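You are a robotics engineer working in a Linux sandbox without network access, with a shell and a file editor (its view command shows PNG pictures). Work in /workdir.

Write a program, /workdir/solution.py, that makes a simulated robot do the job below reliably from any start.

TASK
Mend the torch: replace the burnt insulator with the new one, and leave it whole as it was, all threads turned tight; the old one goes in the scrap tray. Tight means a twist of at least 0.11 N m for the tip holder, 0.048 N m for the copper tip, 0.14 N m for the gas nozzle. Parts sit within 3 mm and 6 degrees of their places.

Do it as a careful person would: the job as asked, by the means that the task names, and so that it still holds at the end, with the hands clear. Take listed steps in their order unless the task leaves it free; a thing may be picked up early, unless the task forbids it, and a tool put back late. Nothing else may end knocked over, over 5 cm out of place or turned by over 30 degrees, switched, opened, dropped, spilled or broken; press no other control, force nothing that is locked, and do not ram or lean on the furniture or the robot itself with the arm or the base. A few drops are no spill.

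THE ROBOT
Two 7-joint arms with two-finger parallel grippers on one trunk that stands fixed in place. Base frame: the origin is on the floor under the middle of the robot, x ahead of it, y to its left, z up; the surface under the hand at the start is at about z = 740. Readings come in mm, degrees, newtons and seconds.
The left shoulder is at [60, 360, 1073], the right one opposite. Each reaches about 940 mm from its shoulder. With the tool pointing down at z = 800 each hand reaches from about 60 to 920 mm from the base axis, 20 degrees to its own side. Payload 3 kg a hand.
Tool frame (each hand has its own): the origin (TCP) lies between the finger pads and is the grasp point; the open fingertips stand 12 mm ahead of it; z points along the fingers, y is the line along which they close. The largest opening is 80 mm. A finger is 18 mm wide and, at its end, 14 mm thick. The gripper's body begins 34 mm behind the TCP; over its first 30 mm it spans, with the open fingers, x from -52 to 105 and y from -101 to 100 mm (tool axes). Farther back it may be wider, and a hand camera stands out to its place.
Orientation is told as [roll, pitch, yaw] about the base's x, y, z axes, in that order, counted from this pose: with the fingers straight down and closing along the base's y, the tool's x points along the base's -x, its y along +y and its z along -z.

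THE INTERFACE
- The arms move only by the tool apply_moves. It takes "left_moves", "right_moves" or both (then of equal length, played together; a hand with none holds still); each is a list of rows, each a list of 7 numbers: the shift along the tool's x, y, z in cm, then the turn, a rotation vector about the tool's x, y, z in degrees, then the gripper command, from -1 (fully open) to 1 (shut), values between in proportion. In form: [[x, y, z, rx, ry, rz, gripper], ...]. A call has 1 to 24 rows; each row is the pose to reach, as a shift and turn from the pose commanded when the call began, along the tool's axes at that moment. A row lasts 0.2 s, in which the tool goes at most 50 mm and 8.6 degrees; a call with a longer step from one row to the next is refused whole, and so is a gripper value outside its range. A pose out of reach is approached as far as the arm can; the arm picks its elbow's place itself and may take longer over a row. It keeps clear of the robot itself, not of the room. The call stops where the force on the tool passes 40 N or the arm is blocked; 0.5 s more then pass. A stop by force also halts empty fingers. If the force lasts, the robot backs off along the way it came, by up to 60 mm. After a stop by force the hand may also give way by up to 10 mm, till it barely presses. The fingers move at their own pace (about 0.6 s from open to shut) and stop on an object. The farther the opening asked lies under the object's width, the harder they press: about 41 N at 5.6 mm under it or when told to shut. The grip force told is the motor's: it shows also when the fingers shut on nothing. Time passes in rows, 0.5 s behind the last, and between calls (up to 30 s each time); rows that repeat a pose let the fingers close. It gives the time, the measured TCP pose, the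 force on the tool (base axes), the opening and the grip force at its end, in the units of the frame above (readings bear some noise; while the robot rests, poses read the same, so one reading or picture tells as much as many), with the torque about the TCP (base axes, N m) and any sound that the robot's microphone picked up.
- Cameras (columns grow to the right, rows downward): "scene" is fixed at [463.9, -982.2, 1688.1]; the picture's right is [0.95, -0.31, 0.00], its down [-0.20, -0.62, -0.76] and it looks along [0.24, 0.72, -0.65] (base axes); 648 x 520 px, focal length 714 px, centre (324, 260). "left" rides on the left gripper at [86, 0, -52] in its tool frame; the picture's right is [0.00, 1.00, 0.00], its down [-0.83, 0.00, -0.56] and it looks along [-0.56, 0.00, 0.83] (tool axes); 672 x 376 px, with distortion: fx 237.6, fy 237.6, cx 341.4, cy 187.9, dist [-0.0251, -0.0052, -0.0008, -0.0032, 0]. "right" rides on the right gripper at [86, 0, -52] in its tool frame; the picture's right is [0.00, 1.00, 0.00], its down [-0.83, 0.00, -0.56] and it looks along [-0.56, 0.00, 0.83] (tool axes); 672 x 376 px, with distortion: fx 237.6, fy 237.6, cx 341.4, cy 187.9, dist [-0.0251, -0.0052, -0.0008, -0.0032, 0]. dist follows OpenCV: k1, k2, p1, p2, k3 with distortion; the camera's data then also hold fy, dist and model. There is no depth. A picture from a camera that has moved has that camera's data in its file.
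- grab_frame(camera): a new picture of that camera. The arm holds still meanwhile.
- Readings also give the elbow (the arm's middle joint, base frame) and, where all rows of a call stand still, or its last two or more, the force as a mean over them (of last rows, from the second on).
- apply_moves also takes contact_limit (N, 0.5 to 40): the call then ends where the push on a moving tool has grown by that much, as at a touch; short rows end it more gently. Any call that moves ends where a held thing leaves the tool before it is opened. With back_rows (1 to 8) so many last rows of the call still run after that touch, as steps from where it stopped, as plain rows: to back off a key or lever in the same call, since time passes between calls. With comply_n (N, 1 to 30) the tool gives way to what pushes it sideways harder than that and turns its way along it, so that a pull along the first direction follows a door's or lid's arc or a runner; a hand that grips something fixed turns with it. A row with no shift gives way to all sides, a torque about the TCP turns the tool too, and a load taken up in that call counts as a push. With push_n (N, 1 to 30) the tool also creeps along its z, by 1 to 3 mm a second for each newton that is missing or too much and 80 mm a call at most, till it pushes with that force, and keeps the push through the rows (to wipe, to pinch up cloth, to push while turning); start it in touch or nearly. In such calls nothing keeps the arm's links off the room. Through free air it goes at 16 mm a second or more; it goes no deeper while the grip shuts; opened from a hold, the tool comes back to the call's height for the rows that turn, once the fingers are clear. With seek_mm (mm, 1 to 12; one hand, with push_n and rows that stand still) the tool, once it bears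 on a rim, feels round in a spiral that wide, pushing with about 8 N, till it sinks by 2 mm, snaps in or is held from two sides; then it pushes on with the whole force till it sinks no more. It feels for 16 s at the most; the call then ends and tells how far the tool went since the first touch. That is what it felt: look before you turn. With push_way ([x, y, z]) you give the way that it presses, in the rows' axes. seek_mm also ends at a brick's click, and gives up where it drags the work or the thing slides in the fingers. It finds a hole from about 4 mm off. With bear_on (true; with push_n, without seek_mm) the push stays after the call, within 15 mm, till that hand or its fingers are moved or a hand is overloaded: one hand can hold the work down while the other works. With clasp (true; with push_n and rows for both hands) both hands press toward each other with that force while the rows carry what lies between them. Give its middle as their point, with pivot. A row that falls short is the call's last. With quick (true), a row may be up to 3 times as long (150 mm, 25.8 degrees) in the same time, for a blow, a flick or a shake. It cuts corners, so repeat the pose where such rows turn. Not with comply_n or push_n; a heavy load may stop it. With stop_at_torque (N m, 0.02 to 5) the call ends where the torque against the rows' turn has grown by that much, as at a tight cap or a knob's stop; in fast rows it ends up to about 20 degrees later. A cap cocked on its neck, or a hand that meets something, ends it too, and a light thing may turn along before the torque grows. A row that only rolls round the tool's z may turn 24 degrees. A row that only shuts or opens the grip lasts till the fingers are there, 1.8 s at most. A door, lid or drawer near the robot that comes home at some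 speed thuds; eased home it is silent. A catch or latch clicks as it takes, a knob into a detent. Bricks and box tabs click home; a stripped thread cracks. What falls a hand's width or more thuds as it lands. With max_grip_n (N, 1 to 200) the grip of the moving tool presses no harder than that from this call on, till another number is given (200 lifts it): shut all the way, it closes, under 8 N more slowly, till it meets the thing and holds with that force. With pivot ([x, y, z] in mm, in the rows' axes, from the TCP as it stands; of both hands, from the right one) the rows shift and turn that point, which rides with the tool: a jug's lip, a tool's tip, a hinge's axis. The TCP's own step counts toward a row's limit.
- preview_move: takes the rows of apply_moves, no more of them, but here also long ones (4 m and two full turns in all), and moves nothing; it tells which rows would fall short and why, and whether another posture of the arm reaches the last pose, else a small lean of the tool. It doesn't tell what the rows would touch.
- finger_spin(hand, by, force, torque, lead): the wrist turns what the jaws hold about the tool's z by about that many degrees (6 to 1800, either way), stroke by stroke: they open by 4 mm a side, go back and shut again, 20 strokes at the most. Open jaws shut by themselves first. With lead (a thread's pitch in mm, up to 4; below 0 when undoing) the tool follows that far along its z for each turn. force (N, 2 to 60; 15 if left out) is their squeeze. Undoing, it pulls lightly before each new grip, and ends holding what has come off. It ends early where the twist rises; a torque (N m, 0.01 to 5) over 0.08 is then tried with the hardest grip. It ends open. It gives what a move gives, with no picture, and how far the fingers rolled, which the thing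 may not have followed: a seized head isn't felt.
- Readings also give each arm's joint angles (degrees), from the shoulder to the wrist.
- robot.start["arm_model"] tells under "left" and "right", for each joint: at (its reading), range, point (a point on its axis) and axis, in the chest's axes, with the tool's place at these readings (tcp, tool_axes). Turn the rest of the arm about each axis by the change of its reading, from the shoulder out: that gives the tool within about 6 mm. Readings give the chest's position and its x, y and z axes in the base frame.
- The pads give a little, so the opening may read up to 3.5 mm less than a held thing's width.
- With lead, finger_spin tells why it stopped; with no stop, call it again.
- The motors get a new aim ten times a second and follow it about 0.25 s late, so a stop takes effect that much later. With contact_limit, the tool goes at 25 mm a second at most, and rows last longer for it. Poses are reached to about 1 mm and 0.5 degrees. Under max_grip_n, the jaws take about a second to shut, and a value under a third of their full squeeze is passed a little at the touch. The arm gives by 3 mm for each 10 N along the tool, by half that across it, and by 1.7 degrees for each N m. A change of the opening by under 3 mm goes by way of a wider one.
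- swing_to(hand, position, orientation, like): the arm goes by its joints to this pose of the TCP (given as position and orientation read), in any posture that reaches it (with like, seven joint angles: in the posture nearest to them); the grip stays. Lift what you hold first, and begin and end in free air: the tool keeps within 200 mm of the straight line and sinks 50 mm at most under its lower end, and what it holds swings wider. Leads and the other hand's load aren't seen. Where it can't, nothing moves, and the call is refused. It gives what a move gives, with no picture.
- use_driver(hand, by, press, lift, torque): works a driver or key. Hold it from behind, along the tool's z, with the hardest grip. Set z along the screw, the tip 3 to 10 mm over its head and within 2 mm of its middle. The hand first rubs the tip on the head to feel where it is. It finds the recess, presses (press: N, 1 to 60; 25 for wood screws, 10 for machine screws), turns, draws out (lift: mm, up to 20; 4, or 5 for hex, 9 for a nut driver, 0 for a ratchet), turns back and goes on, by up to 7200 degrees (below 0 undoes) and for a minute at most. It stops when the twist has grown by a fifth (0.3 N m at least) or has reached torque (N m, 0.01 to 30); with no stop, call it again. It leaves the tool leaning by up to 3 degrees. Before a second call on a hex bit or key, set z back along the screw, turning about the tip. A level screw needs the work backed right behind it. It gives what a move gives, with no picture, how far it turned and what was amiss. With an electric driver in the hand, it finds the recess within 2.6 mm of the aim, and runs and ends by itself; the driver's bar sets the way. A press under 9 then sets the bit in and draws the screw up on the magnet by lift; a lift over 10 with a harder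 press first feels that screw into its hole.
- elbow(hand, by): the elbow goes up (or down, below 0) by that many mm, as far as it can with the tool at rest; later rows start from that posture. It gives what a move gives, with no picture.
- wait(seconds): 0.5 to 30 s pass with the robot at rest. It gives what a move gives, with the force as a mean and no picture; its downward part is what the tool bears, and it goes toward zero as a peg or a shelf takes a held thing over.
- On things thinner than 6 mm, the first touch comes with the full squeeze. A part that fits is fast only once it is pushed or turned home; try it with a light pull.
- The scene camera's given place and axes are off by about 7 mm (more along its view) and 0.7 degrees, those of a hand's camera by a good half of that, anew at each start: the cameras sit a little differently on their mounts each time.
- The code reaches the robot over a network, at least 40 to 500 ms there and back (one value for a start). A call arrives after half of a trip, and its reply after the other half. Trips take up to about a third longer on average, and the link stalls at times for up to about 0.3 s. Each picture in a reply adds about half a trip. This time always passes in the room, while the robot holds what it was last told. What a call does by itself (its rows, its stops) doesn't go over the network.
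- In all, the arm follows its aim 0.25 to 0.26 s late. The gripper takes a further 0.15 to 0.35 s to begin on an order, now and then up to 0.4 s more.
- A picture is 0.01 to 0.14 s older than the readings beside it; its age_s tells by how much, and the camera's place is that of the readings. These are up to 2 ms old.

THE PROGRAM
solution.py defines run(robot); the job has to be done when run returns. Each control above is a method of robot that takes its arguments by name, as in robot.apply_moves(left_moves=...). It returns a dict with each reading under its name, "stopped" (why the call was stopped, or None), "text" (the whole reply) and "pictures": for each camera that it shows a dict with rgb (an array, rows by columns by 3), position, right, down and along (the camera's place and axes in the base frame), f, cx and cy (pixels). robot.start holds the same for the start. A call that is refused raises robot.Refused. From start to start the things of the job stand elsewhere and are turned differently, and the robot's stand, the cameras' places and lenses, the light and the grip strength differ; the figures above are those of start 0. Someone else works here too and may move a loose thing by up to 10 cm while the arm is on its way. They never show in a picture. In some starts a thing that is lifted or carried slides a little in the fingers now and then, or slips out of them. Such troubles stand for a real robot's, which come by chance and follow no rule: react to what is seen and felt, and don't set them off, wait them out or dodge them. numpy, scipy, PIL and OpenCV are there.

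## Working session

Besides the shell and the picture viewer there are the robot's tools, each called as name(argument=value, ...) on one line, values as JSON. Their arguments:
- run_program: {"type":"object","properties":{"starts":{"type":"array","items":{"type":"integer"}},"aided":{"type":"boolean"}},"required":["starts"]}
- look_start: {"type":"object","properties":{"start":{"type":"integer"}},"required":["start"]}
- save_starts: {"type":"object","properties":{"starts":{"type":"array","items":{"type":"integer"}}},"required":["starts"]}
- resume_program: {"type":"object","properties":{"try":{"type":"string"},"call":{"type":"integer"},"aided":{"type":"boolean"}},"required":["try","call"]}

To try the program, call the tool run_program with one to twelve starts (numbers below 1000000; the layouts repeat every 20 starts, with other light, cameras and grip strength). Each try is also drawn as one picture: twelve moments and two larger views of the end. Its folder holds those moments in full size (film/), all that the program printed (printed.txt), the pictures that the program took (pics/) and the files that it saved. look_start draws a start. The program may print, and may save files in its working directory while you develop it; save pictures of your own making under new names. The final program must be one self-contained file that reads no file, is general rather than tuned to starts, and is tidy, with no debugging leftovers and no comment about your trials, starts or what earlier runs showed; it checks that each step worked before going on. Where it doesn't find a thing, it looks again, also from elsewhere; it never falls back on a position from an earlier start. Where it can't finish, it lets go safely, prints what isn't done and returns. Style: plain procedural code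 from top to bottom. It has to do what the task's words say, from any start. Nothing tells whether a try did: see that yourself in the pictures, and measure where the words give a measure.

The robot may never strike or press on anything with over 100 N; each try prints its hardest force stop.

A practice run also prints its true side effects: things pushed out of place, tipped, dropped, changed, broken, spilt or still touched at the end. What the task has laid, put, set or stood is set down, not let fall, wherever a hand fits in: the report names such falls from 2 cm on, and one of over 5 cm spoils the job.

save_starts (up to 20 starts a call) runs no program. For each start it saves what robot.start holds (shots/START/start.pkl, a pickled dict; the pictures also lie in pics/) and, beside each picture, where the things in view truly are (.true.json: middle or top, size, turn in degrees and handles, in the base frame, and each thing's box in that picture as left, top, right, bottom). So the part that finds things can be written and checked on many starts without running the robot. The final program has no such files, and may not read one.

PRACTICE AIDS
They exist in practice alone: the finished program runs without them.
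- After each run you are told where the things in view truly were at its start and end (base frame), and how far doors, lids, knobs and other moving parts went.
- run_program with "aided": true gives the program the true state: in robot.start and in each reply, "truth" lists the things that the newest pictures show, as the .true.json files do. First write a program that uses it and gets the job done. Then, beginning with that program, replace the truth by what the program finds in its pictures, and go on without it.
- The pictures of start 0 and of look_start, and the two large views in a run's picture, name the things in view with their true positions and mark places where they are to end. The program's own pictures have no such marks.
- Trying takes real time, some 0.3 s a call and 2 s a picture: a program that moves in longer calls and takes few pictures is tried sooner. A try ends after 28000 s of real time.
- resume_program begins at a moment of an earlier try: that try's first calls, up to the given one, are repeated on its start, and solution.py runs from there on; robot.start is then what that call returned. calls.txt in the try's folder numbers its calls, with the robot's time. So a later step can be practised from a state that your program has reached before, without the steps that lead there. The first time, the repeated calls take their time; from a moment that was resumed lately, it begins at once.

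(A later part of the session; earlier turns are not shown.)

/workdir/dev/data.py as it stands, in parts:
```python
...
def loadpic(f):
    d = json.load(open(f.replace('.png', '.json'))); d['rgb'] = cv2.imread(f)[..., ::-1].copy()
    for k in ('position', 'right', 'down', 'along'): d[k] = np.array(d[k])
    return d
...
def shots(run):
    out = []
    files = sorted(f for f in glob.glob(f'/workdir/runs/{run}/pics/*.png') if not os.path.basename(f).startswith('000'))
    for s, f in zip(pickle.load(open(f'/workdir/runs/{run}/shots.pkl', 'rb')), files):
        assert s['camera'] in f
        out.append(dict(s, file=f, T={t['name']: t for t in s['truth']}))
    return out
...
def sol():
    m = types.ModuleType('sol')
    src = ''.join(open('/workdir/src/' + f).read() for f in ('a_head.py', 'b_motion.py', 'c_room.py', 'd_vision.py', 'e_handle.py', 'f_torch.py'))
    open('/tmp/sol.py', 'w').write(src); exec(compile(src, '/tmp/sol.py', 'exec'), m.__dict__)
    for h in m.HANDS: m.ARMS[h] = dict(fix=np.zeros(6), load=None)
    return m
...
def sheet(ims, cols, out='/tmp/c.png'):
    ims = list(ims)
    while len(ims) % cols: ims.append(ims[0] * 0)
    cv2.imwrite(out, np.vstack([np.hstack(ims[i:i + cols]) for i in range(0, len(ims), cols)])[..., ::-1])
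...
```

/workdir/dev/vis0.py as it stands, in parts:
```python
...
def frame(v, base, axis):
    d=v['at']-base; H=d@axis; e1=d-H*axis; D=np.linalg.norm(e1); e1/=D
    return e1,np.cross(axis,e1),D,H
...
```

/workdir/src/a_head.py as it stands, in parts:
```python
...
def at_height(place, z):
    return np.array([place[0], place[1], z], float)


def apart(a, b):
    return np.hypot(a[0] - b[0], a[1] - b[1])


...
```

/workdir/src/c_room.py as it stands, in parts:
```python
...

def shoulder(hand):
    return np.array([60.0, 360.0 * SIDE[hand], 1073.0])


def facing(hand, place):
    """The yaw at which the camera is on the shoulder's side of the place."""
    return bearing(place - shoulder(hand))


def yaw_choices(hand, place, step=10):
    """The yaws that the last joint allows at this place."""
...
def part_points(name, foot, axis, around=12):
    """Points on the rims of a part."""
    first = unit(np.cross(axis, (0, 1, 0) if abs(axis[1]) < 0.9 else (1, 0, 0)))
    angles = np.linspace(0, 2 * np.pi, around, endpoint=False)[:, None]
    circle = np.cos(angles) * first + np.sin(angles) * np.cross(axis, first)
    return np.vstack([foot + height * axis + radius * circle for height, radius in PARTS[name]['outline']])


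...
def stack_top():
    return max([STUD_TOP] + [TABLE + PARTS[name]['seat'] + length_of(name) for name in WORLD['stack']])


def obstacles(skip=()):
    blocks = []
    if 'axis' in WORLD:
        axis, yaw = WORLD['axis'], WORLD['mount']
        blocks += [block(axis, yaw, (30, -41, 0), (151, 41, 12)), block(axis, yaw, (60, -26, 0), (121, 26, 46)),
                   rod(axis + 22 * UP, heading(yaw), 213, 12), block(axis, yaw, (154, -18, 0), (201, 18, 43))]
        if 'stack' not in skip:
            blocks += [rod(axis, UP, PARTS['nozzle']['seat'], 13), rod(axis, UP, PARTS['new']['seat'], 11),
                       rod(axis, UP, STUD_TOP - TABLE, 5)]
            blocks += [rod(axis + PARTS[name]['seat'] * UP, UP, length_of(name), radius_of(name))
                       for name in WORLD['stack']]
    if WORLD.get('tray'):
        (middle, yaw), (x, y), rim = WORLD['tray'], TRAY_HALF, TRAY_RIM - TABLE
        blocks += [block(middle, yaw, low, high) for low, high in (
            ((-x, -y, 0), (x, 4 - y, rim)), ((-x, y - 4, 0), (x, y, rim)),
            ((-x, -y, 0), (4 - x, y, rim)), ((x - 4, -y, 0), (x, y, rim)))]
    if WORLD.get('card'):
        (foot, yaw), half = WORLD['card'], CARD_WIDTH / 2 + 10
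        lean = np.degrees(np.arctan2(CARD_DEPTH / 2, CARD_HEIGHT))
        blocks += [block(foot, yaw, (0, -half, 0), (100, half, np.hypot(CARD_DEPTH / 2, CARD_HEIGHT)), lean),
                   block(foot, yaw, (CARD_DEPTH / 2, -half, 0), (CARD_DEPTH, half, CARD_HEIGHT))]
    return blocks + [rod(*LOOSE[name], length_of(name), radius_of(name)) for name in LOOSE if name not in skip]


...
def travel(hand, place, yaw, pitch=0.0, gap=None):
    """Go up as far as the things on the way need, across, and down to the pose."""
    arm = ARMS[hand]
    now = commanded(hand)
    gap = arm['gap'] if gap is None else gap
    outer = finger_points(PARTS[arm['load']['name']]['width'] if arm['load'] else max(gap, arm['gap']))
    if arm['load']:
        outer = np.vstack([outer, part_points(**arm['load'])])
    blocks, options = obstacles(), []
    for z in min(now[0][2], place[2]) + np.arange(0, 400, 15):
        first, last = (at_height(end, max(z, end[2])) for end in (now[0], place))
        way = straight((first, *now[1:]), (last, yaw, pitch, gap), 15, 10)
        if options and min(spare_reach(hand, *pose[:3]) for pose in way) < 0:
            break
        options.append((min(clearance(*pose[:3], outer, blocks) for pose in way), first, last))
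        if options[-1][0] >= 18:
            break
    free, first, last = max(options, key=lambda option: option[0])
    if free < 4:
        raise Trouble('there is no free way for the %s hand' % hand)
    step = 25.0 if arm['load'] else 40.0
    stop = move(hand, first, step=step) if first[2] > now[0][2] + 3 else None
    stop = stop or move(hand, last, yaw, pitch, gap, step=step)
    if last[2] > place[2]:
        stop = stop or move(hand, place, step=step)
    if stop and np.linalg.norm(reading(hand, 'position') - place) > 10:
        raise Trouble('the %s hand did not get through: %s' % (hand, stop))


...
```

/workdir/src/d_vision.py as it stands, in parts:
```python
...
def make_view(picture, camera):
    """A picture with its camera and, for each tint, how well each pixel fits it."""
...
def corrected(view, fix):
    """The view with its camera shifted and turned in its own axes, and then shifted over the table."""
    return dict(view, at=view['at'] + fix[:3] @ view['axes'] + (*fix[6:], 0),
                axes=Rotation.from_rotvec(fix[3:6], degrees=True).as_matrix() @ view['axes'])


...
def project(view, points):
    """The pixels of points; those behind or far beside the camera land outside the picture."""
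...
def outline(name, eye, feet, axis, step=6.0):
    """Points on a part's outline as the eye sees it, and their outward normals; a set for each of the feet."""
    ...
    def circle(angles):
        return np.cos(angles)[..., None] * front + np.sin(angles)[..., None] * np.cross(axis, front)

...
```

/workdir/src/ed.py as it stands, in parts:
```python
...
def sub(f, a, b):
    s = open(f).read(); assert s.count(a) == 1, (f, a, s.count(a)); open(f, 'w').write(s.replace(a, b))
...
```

```bash
cd /workdir && ls runs/024_start12 runs/024_start12/film; sed -n '/^26[5-9]/,$p' runs/024_start21/log.txt | cut -c1-400 | head -30
```

```text
runs/024_start12:
calls.txt
film
film.png
log.txt
pics
printed.txt
shots.pkl
solution.py

runs/024_start12/film:
00_0s.png
01_20s.png
02_60s.png
03_82s.png
04_100s.png
05_127s.png
06_153s.png
07_196s.png
08_236s.png
09_284s.png
10_357s.png
11_376s.png
265 497 r comes_off<screw_on [809.9, -100.2, 869.6] [0.0, 0.1, -70.8] F[1.5, 1.4, -7.4] T0.04 op28.2/30  
266 497 r comes_off<screw_on [810.0, -100.2, 869.5] [0.0, 0.1, -70.8] F[-1.2, -0.7, -0.4] T0.02 op28.2/30  
267 503 r stroke<screw_on [809.9, -100.3, 867.7] [0.0, 0.0, -71.1] F[-0.4, 1.1, -0.2] T0.04 op28.2/38  
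268 509 r stroke<screw_on [809.7, -99.8, 866.3] [0.0, 0.2, -70.9] F[-0.7, 1.4, -0.4] T-0.01 op27.7/38  
269 515 r stroke<screw_on [809.6, -99.3, 865.8] [0.0, 0.2, -70.8] F[-3.1, 1.7, 0.5] T-0.04 op27.9/38  
270 520 r stroke<screw_on [809.9, -100.0, 864.2] [0.1, 0.2, -71.0] F[-1.8, 1.5, -0.4] T0.00 op28.0/38  
271 526 r stroke<screw_on [809.7, -99.8, 864.1] [0.1, -0.1, -55.4] F[-0.4, 1.6, -0.4] T0.05 op27.9/38 row 20 : the torque grew by the amount asked; the commanded  
   # nozzle turned 1064.5150287213646
272 PIC right screw_on | nins [810, -100, 824] y-84 t0; ctip [810, -100, 870] y76 t0; gnoz [810, -100, 847] y-70 t0; bins [714, -58, 750] y-79 t0; stra [713, -59, 755] y-86 t0
273 527 r stroke<tighten_nozzle [809.1, -100.5, 864.4] [-0.3, -0.1, -55.5] F[-0.2, 0.1, 0.3] T0.02 op34.6/0 row 2 : F passed its limit at 40 N (the readings are from af 
274 529 r turn_tight<tighten_nozzle [809.8, -100.0, 864.4] [0.1, -0.2, -57.8] F[2.4, 2.2, 0.3] T0.03 op28.2/38  
275 529 r turn_tight<tighten_nozzle [809.8, -100.0, 864.3] [0.0, -0.2, -60.1] F[0.6, 1.1, 0.1] T0.20 op28.2/38  
276 530 r mean_twist<turn_tight<tighten_nozzle [809.8, -100.0, 864.3] [0.0, -0.2, -60.1] F[0.8, 0.6, -0.5] T0.21 op28.2/38  
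277 532 r mean_twist<turn_tight<tighten_nozzle [809.8, -100.0, 864.3] [0.0, -0.2, -60.1] F[1.2, 0.6, 0.1] T0.18 op28.2/38  
278 532 r turn_tight<tighten_nozzle [809.8, -100.0, 864.3] [0.0, -0.2, -62.4] F[0.9, 0.2, 0.3] T0.15 op28.2/38  
279 533 r turn_tight<tighten_nozzle [809.8, -99.9, 864.3] [0.0, -0.2, -64.9] F[0.8, -0.3, -0.1] T0.20 op28.2/38  
280 534 r mean_twist<turn_tight<tighten_nozzle [809.8, -99.9, 864.3] [0.0, -0.2, -64.9] F[0.4, -0.9, 0.4] T0.20 op28.2/38  
281 535 r mean_twist<turn_tight<tighten_nozzle [809.8, -99.9, 864.3] [0.0, -0.2, -64.9] F[0.1, 0.8, 0.1] T0.21 op28.2/38  
282 536 r turn_tight<tighten_nozzle [809.8, -99.9, 864.3] [0.0, -0.2, -67.4] F[-0.9, -0.1, 0.1] T0.18 op28.2/38  
283 537 r mean_twist<turn_tight<tighten_nozzle [809.8, -99.9, 864.3] [0.0, -0.2, -67.4] F[-0.3, -0.4, -0.3] T0.23 op28.2/38  
284 538 r mean_twist<turn_tight<tighten_nozzle [809.8, -99.9, 864.3] [0.0, -0.2, -67.4] F[-1.1, -0.4, -0.8] T0.22 op28.2/38  
285 539 r turn_tight<tighten_nozzle [809.8, -100.0, 864.3] [0.1, -0.2, -70.0] F[5.2, 1.7, -0.4] T0.26 op28.2/38  
286 540 r mean_twist<turn_tight<tighten_nozzle [809.8, -100.0, 864.3] [0.1, -0.2, -70.0] F[4.6, 2.6, 0.0] T0.25 op28.2/38  
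287 541 r mean_twist<turn_tight<tighten_nozzle [809.8, -100.0, 864.3] [0.1, -0.2, -70.0] F[4.3, 1.7, -0.8] T0.23 op28.2/38  
288 542 r turn_tight<tighten_nozzle [809.7, -99.6, 864.3] [0.1, -0.2, -71.9] F[5.5, 1.8, 0.7] T0.53 op28.3/38  
289 543 r mean_twist<turn_tight<tighten_nozzle [809.7, -99.6, 864.3] [0.1, -0.2, -71.9] F[5.5, 2.0, 0.6] T0.57 op28.3/37  
290 544 r mean_twist<turn_tight<tighten_nozzle [809.7, -99.6, 864.3] [0.1, -0.2, -71.9] F[4.5, 2.7, 0.3] T0.53 op28.3/37  
   # nozzle tight True
291 546 r set_gap<leave_torch<tighten_nozzle [809.7, -99.6, 864.3] [0.1, -0.2, -71.9] F[0.4, 0.0, 0.2] T-0.01 op42.1/0  
292 548 r leave_torch<tighten_nozzle [810.0, -100.5, 928.4] [0.1, -0.2, -72.9] F[1.2, -0.3, -0.5] T-0.03 op42.1/0  
```

```bash
cd /workdir && python - <<'E'
import re,glob
for f in sorted(glob.glob('runs/02[134]_*/log.txt')):
    out={}
    for l in open(f):
        m=re.search(r'(mean_twist<)?turn_tight<tighten_(\w+) .*?\] \[.*?, .*?, (.*?)\] F\[(.*?)\] T(\S+) op(\S+)',l)
        if m:
            out.setdefault(m[2],[])
            if m[1]: out[m[2]][-1].append(float(m[5]))
            else: out[m[2]].append([float(m[5])]); g=m[6]
    print(f.split('/')[1], g)
    for k,v in out.items(): print('   ',k,' '.join('%d'%round(100*sum(x)/len(x)) for x in v))
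E
grep -il "crack" runs/*/log.txt; grep -h "sound\|heard" runs/02*/log.txt | cut -c1-300 | head
```

```text
021_start1 28.8/45
    holder -13 2 7 10 6 12 11 24 25 28
    nozzle 18 19 22 17 16 35 30
021_start12 28.8/45
021_start15 28.8/45
021_start18 28.1/42
    holder 4 2 -8 -8 -12 -8 10 11 11 7 10 16 23 22
    nozzle 17 20 18 18 19 17 10 5 19 55 55
021_start2 28.5/42
    holder 0 -2 3 1 9 7 12 14 21 25 27
    nozzle 19 15 21 20 20 38 28
021_start3 28.5/42
021_start4 28.5/42
021_start5 28.5/42
021_start6 28.5/45
    holder 11 11 7 6 4 8 -1 -2 -9 -9 -16 -12 5 14 14 22 27 29
    nozzle 12 11 15 13 20 23 17 42
021_start7 28.5/45
021_start8 28.9/46
    holder 9 5 8 12 15 18 21 26
    nozzle 18 21 22 20 38 29
021_start9 28.7/38
    holder 9 6 8 2 -2 0 -5 -6 -13 -1 12 3 10 24 18 36
    nozzle 14 15 20 22 20 49
023_start10 28.3/48
    holder 15 11 9 5 3 1 1 -3 -8 -9 -19 -13 6 10 15 19 21 27
    tip 9 15 10
    nozzle 16 15 23 26
023_start11 28.6/53
    holder 17 18 19
    tip 9 9 10
    nozzle 20 17 19 23 21 26
023_start3 28.7/43
    holder 1 10 11 5 11 25 21 24
    tip 8 4 5 0 13 8
    nozzle 21 23 21 27
023_start4 28.5/39
    holder 0 -4 -6 -13 -12 5 8 7 9 13 15 19 21 23
    tip 2 10 0 2 5 8 8
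    nozzle 20 19 20 21 22 31 33
023_start5 28.4/40
    holder 8 10 2 4 -1 6 1 -6 -11 -15 8 12 18 25 15 16 26
    tip 11 14 12
    nozzle 18 15 19 17 20 47 38
023_start7 28.6/43
    holder -5 0 -5 -14 -7 7 8 7 11 14 7 4 20 31 28
    tip 8 -5 6 11 13
    nozzle 18 19 22 21 21 47 38
024_start12 28.6/43
024_start13 28.8/39
    holder -8 -11 0 7 7 11 12 19 12 25 29
    tip 6 10 13 8
    nozzle 18 18 19 21 24 37
024_start14 28.5/45
    holder -7 -3 -7 -5 6 6 7 5 12 14 18 30 26
    tip 10 10 11
    nozzle 14 14 19 20 21 24 22
024_start15 28.8/41
    holder 7 13 19 19 15 24
    tip 3 2 11 11 10
    nozzle 19 21 20 18 20 38 30
024_start16 28.6/52
    holder -5 2 5 3 1 3 6 7 11 17 18 22
    tip 4 1 7 5 11 5 4 0 0 7 8
    nozzle 18 13 18 21 24 23
024_start17 28.6/52
    holder 6 -3 2 -3 -6 -8 -12 -9 4 4 6 6 10 14 10 20 22 30
    tip 7 9 11 12
    nozzle 14 20 21 21 21 35 30
024_start19 11.4/39
    holder 0 -6 -8 -9 5 6 7 8 7 12 25 6 27 23
    tip 1 12 6 9 8
024_start20 28.7/47
    holder 6 7 8 12 11 15 25 28 23
    tip 10 9 3 -2 2 14
    nozzle 15 16 20 21 24 27
024_start21 28.3/38
    holder -2 7 10 6 10 12 21 24 22
    tip 10 8 6 3 3 7 8
    nozzle 3 20 15 20 21 25 54
024_start22 27.9/51
    holder -14 7 8 8 10 17 21 17
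    tip 11 14 0 6 -2 9
    nozzle 17 22 19 22 21 27 19 15 9 -1 21 67
024_start24 28.4/44
    holder 3 -6 -8 -12 5 4 9 11 10 17 16 14 20 28
    tip 3 3 1 10 12 11
    nozzle 15 19 18 19 24 47
024_start26 28.6/39
    holder -1 -8 -5 -8 -2 11 11 15 15 20 23 27
    tip 13 10 2 7 9
    nozzle 17 20 22 20 24 49
```

```bash
cd /workdir && grep -h "# find nozzle" runs/02[34]*/log.txt | awk '{print $NF}' | tr '\n' ' ' && cat > dev/t_noz.py <<'E'
from data import *
s = sol(); s.note = lambda *a: None
ims=[]
for run in ('024_start13','024_start12','023_start4'):
    for x in shots(run):
        if x['where'].startswith('sight<') and 'gas nozzle' in x['T']:
            W,L = x['world']
            if 'nozzle' in L and s.apart(L['nozzle'][0], x['reply'][x['camera']+'_position'])<15:
                v = s.corrected(s.make_view(loadpic(x['file']), x['camera']), x['arm']['fix'])
                foot = s.at_height(x['T']['gas nozzle']['centre'], 740)
                im = np.clip(v['rgb']*1.3,0,255).astype(np.uint8)
                for p in s.project(v, s.outline('nozzle', v['at'], foot, s.UP)[0][0]): cv2.circle(im,(int(p[0]),int(p[1])),1,(0,255,0),-1)
                t = np.dstack([v['tints']['copper']*255]*3).astype(np.uint8)
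                ims += [cv2.resize(im[40:300,220:460],None,fx=1.3,fy=1.3), cv2.resize(t[40:300,220:460],None,fx=1.3,fy=1.3)]
sheet(ims,4)
E
cd dev && python t_noz.py
```

```text
[60] [70] [70] [67] [63] [68] [69] [69] [70] [68] [69] [66] [65] [70] [70] [70] [69] [70] [69] [68] [70] [69] [69] 
```

View /tmp/c.png

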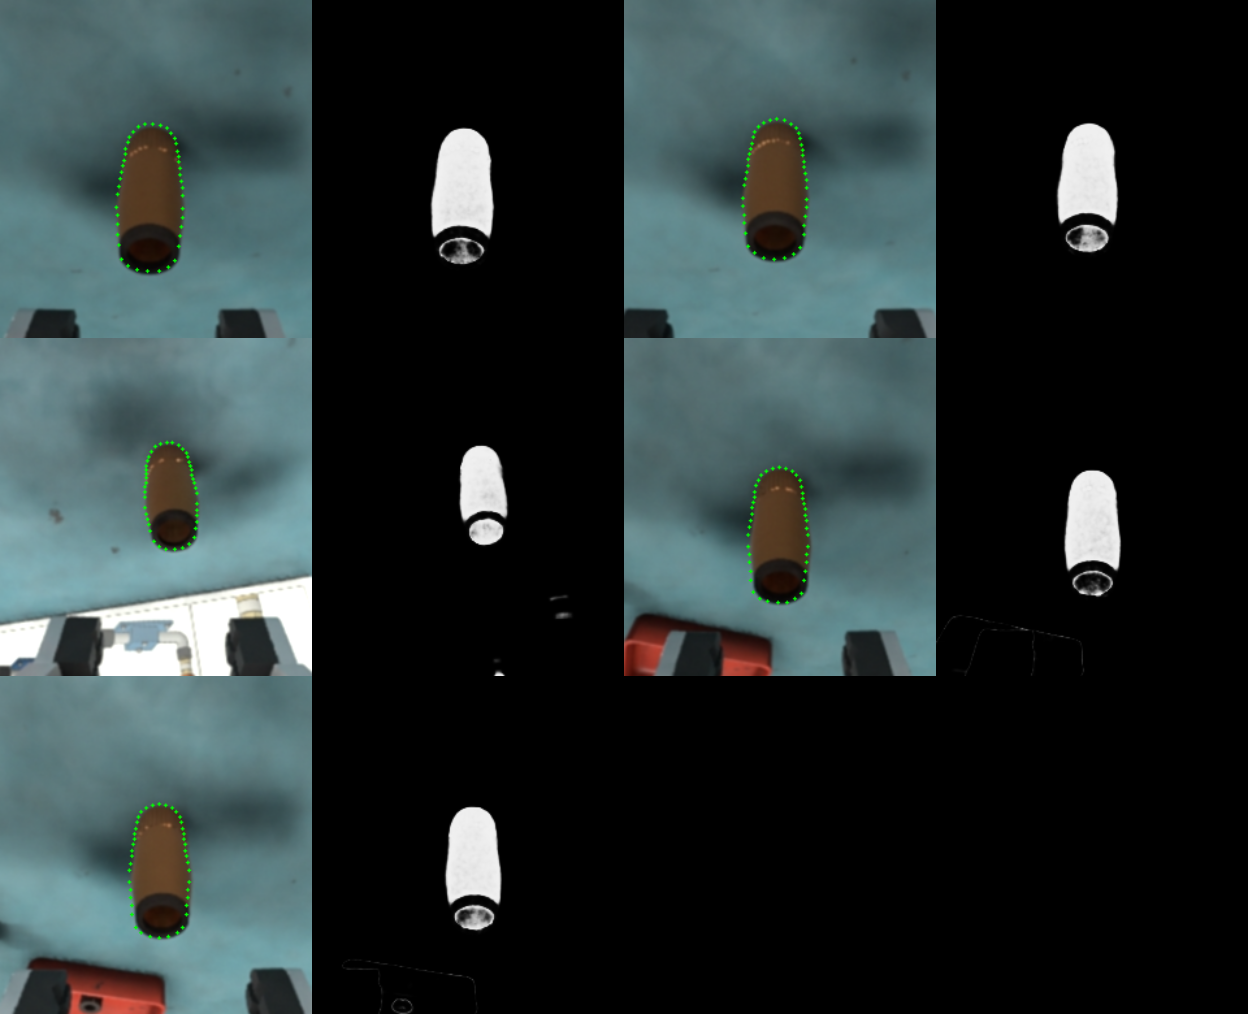

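```bash
cd /workdir && cp -r src src_v1 && cd src && rm d_aided.py && cat > a_head.py <<'E'
"""Mend the torch: strip it down to its insulator, change that, and build it up again.

Lengths are in mm and angles in degrees, in the robot's base frame. A pose of a hand is its place,
its yaw about the vertical and its pitch about the line along which the fingers close.
"""
import cv2
import numpy as np
from scipy.ndimage import map_coordinates
from scipy.optimize import least_squares
from scipy.spatial import ConvexHull
from scipy.spatial.transform import Rotation

TABLE = 740.0
UP = np.array([0.0, 0.0, 1.0])
HANDS = ('left', 'right')
SIDE = {'left': 1, 'right': -1}

# outline: (height over the part's foot, radius); grip: height of the TCP over the foot; width: between
# the pads there; seat: height of the foot over the table when the part is on the torch; lead and turns:
# of its thread; rights: the lean from which it still comes to stand; sag: its slope when it lies.
RING = dict(grip=15, width=20.0, lead=0.0, turns=0.0, rights=28, sag=0)
INSULATOR = dict(RING, outline=[(0, 10.1), (11.5, 10.1)], seat=78)
PARTS = {
    'nozzle': dict(outline=[(0, 14.0), (6, 14.3), (54.5, 14.3), (82.5, 10.6)], grip=55, width=28.0, seat=66,
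                   lead=2.0, turns=3.0, rights=4, sag=0, tints=['copper', 'black']),
    'diffuser': dict(RING, outline=[(0, 10.05), (14.6, 10.05)], seat=102, tints=['pink']),
    'holder': dict(outline=[(0, 9.2), (12, 9.2), (12, 6.5), (28, 6.5), (28, 6.05), (41.4, 6.05), (55.2, 3.15)],
                   grip=27, width=12.6, seat=90, lead=1.5, turns=4.0, rights=8, sag=4, tints=['copper', 'brass']),
    'burnt insulator': dict(INSULATOR, tints=['black']),
    'new insulator': dict(INSULATOR, tints=['white']),
}
CARRY_GRIP, HARD_GRIP = 30, 200
FINGER_TIP = 12.0
STUD_TOP = TABLE + 98
TRAY_HALF = np.array([60.0, 45.0])
TRAY_FLOOR, TRAY_RIM = TABLE + 4, TABLE + 30
CARD_WIDTH, CARD_DEPTH, CARD_HEIGHT = 420.0, 193.0, 265.0

LINK = {}    # the robot, its newest reply and the hand that moved last
ARMS = {}    # for each hand: the commanded pose and opening, what it holds, its camera's correction
WORLD = {}   # what is known of the torch, the tray, the leaflet and the table
STACK = {}   # for each part on the torch: by how many turns it is screwed on
LOOSE = {}   # for each part on the table: its foot and its axis


class Trouble(Exception):
    """A step that could not be done."""


def unit(vector):
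    return np.asarray(vector, float) / np.linalg.norm(vector)


def heading(degrees):
    return np.array([np.cos(np.radians(degrees)), np.sin(np.radians(degrees)), 0.0])


def bearing(vector):
    return np.degrees(np.arctan2(vector[1], vector[0]))


def at_height(place, z):
    return np.array([place[0], place[1], z], float)


def apart(a, b):
    return np.hypot(a[0] - b[0], a[1] - b[1])


def other(hand):
    return HANDS[1 - HANDS.index(hand)]


def length_of(name):
    return PARTS[name]['outline'][-1][0]


def radius_of(name):
    return max(radius for _, radius in PARTS[name]['outline'])


def slack_of(name):
    """How far a held part can slide down before it leaves the fingers."""
    return length_of(name) + FINGER_TIP - PARTS[name]['grip']
E
cat > b_motion.py <<'E'


# ---------------------------------------------------------------- moving the arms

def shoulder(hand):
    return np.array([60.0, 360.0 * SIDE[hand], 1073.0])


def facing(hand, place):
    """The yaw at which the camera is on the shoulder's side of the place."""
    return bearing(place - shoulder(hand))


def wrist_yaw(hand, place, yaw):
    """The same yaw, counted within the range that the last joint allows at this place."""
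    middle = facing(hand, place) - 45 * SIDE[hand]
    return middle + (yaw - middle + 180) % 360 - 180


def tool_axes(yaw, pitch=0.0):
    return Rotation.from_euler('ZY', [yaw, pitch], degrees=True).as_matrix() @ np.diag([-1.0, 1.0, -1.0])


def reading(hand, what):
    return np.array(LINK['reply'][hand + '_' + what], float)


def adopt_measured_pose(hand):
    place, angles = reading(hand, 'position'), reading(hand, 'orientation')
    axes = Rotation.from_euler('xyz', angles, degrees=True).as_matrix() @ np.diag([-1.0, 1.0, -1.0])
    ARMS[hand].update(place=place, axes=axes, pitch=angles[1], yaw=wrist_yaw(hand, place, angles[2]))


def send(hand, way, **options):
    """Run the poses (place, yaw, pitch, opening) as one call; tells why it stopped, or None."""
    arm = ARMS[hand]
    rows = [[*(arm['axes'].T @ (place - arm['place']) / 10).tolist(),
             *Rotation.from_matrix(arm['axes'].T @ tool_axes(yaw, pitch)).as_rotvec(degrees=True).tolist(),
             float(np.clip(1 - gap / 40, -1, 1))] for place, yaw, pitch, gap in way]
    reply = LINK['robot'].apply_moves(**{hand + '_moves': rows}, **options)
    LINK.update(reply=reply, hand=hand)
    stop = reply['stopped'] or ('out of reach' if 'as far as the arm can' in reply['text'] else None)
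    before = arm['place']
    place, yaw, pitch, gap = way[-1]
    arm.update(place=np.array(place, float), yaw=yaw, pitch=pitch, axes=tool_axes(yaw, pitch), gap=gap)
    if stop and "on the row's line" in stop and np.linalg.norm(place - before) > 0.1:
        line = unit(place - before)
        arm['place'] = before + line * (line @ (reading(hand, 'position') - before))
    elif stop or 'push_n' in options:
        adopt_measured_pose(hand)
    if arm['load'] and gap == 0 and ('left the tool' in reply['text'] or reading(hand, 'opening') < 5):
        name, arm['load'] = arm['load']['name'], None
        WORLD['dropped'], LOOSE[name] = name, (at_height(arm['place'], TABLE), UP)
        raise Trouble('the %s slipped from the fingers' % name)
    return stop


def play(hand, way, **options):
    """Go through any number of poses; tells why the hand stopped short, or None."""
    for first in range(0, len(way), 24):
        stop = send(hand, way[first:first + 24], **options)
        if stop:
            return stop
    return None


def straight(start, end, step):
    """The rows from one pose to another; those that only roll the hand may turn faster."""
    distance, swing = np.linalg.norm(end[0] - start[0]), np.hypot(end[1] - start[1], end[2] - start[2])
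    rolls = distance < swing / 50 and max(abs(start[2]), abs(end[2])) < 1
    count = max(1, int(np.ceil(max(distance / step, swing / (22.6 if rolls else 8.0)))))
    return [(*(a + (b - a) * k / count for a, b in zip(start[:3], end[:3])), end[3]) for k in range(1, count + 1)]


def commanded(hand):
    arm = ARMS[hand]
    return arm['place'], arm['yaw'], arm['pitch'], arm['gap']


def move(hand, place=None, yaw=None, pitch=None, gap=None, step=35.0, **options):
    """Go straight to a pose; what is left out stays as it is."""
    now = commanded(hand)
    goal = tuple(old if new is None else new for old, new in zip(now, (place, yaw, pitch, gap)))
    return play(hand, straight(now, goal, step), **options)


def set_gap(hand, gap, **options):
    """Open or shut the fingers, a second time if the call was cut short."""
    for _ in range(2):
        if not play(hand, [(*commanded(hand)[:3], gap)] * 2, **options):
            break


def settle(hand, goal, within=0.8):
    """Bring the measured TCP onto the goal: the joints stop a little short of what they are told."""
    misses = []
    for _ in range(6):
        miss = goal - reading(hand, 'position')
        if np.linalg.norm(miss[:2]) < within and abs(miss[2]) < 1.5:
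            break
        misses.append(miss)
        if len(misses) == 3:
            ARMS[hand]['place'] = ARMS[hand]['place'] - np.mean(misses[1:], axis=0)
        _, yaw, pitch, gap = commanded(hand)
        nudge = np.clip(miss, -2.0, 2.0)
        if play(hand, [(goal + share * nudge, yaw, pitch, gap) for share in (0.7, 0.0)]):
            break


def lower_until_touch(hand, z, force=4.0, step=2.0):
    """Sink gently to the height z; tells whether something was met on the way."""
    return move(hand, at_height(ARMS[hand]['place'], z), step=step, contact_limit=force) is not None
E
python - <<'E'
from ed import *
f='c_room.py'
sub(f,'''def shoulder(hand):
    return np.array([60.0, 360.0 * SIDE[hand], 1073.0])


def facing(hand, place):
    """The yaw at which the camera is on the shoulder's side of the place."""
    return bearing(place - shoulder(hand))


''','')
sub(f,"for name in WORLD['stack']])","for name in STACK])")
sub(f,"""radius_of(name))
                       for name in WORLD['stack']]""","""radius_of(name)) for name in STACK]""")
sub(f,"""        outer = np.vstack([outer, part_points(**arm['load'])])""",
"""        held = part_points(**arm['load'])
        outer = np.vstack([outer, held, held + (0, 0, slack_of(arm['load']['name']))])""")
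sub(f,"way = straight((first, *now[1:]), (last, yaw, pitch, gap), 15, 10)","way = straight((first, *now[1:]), (last, yaw, pitch, gap), 15)")
E
cat ed.py; grep -n "WORLD\['stack'\]\|'new'\|'burnt'" *.py
```

```text
import re
def sub(f, a, b):
    s = open(f).read(); assert s.count(a) == 1, (f, a, s.count(a)); open(f, 'w').write(s.replace(a, b))
def redef(f, name, new):
    s = open(f).read(); m = re.search(r'^def %s\(.*?(?=^\S|\Z)' % name, s, re.S | re.M); assert m, name
    tail = '\n\n\n' if m.end() < len(s) else '\n'
    open(f, 'w').write(s[:m.start()] + (new.strip('\n') + tail if new.strip() else '') + s[m.end():])
c_room.py:68:            blocks += [rod(axis, UP, PARTS['nozzle']['seat'], 13), rod(axis, UP, PARTS['new']['seat'], 11),
d_vision.py:413:    sight(hand, 'new', views)
e_handle.py:138:            pick_up(other(hand), 'burnt')
f_torch.py:75:    WORLD['stack'].remove(name)
f_torch.py:128:    WORLD['stack'].append(name)
f_torch.py:167:    WORLD['stack'].append(name)
f_torch.py:216:    WORLD.update(stack=['burnt', 'holder', 'diffuser', 'nozzle'])
f_torch.py:226:        pull_off(hand, 'burnt'); sight_load(hand); scrap(hand)
f_torch.py:227:        put_on(hand, 'new')
z_spy.py:6:_NAMES = {'nozzle': 'gas nozzle', 'diffuser': 'gas diffuser', 'holder': 'tip holder', 'burnt': 'burnt insulator', 'new': 'new insulator'}
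```

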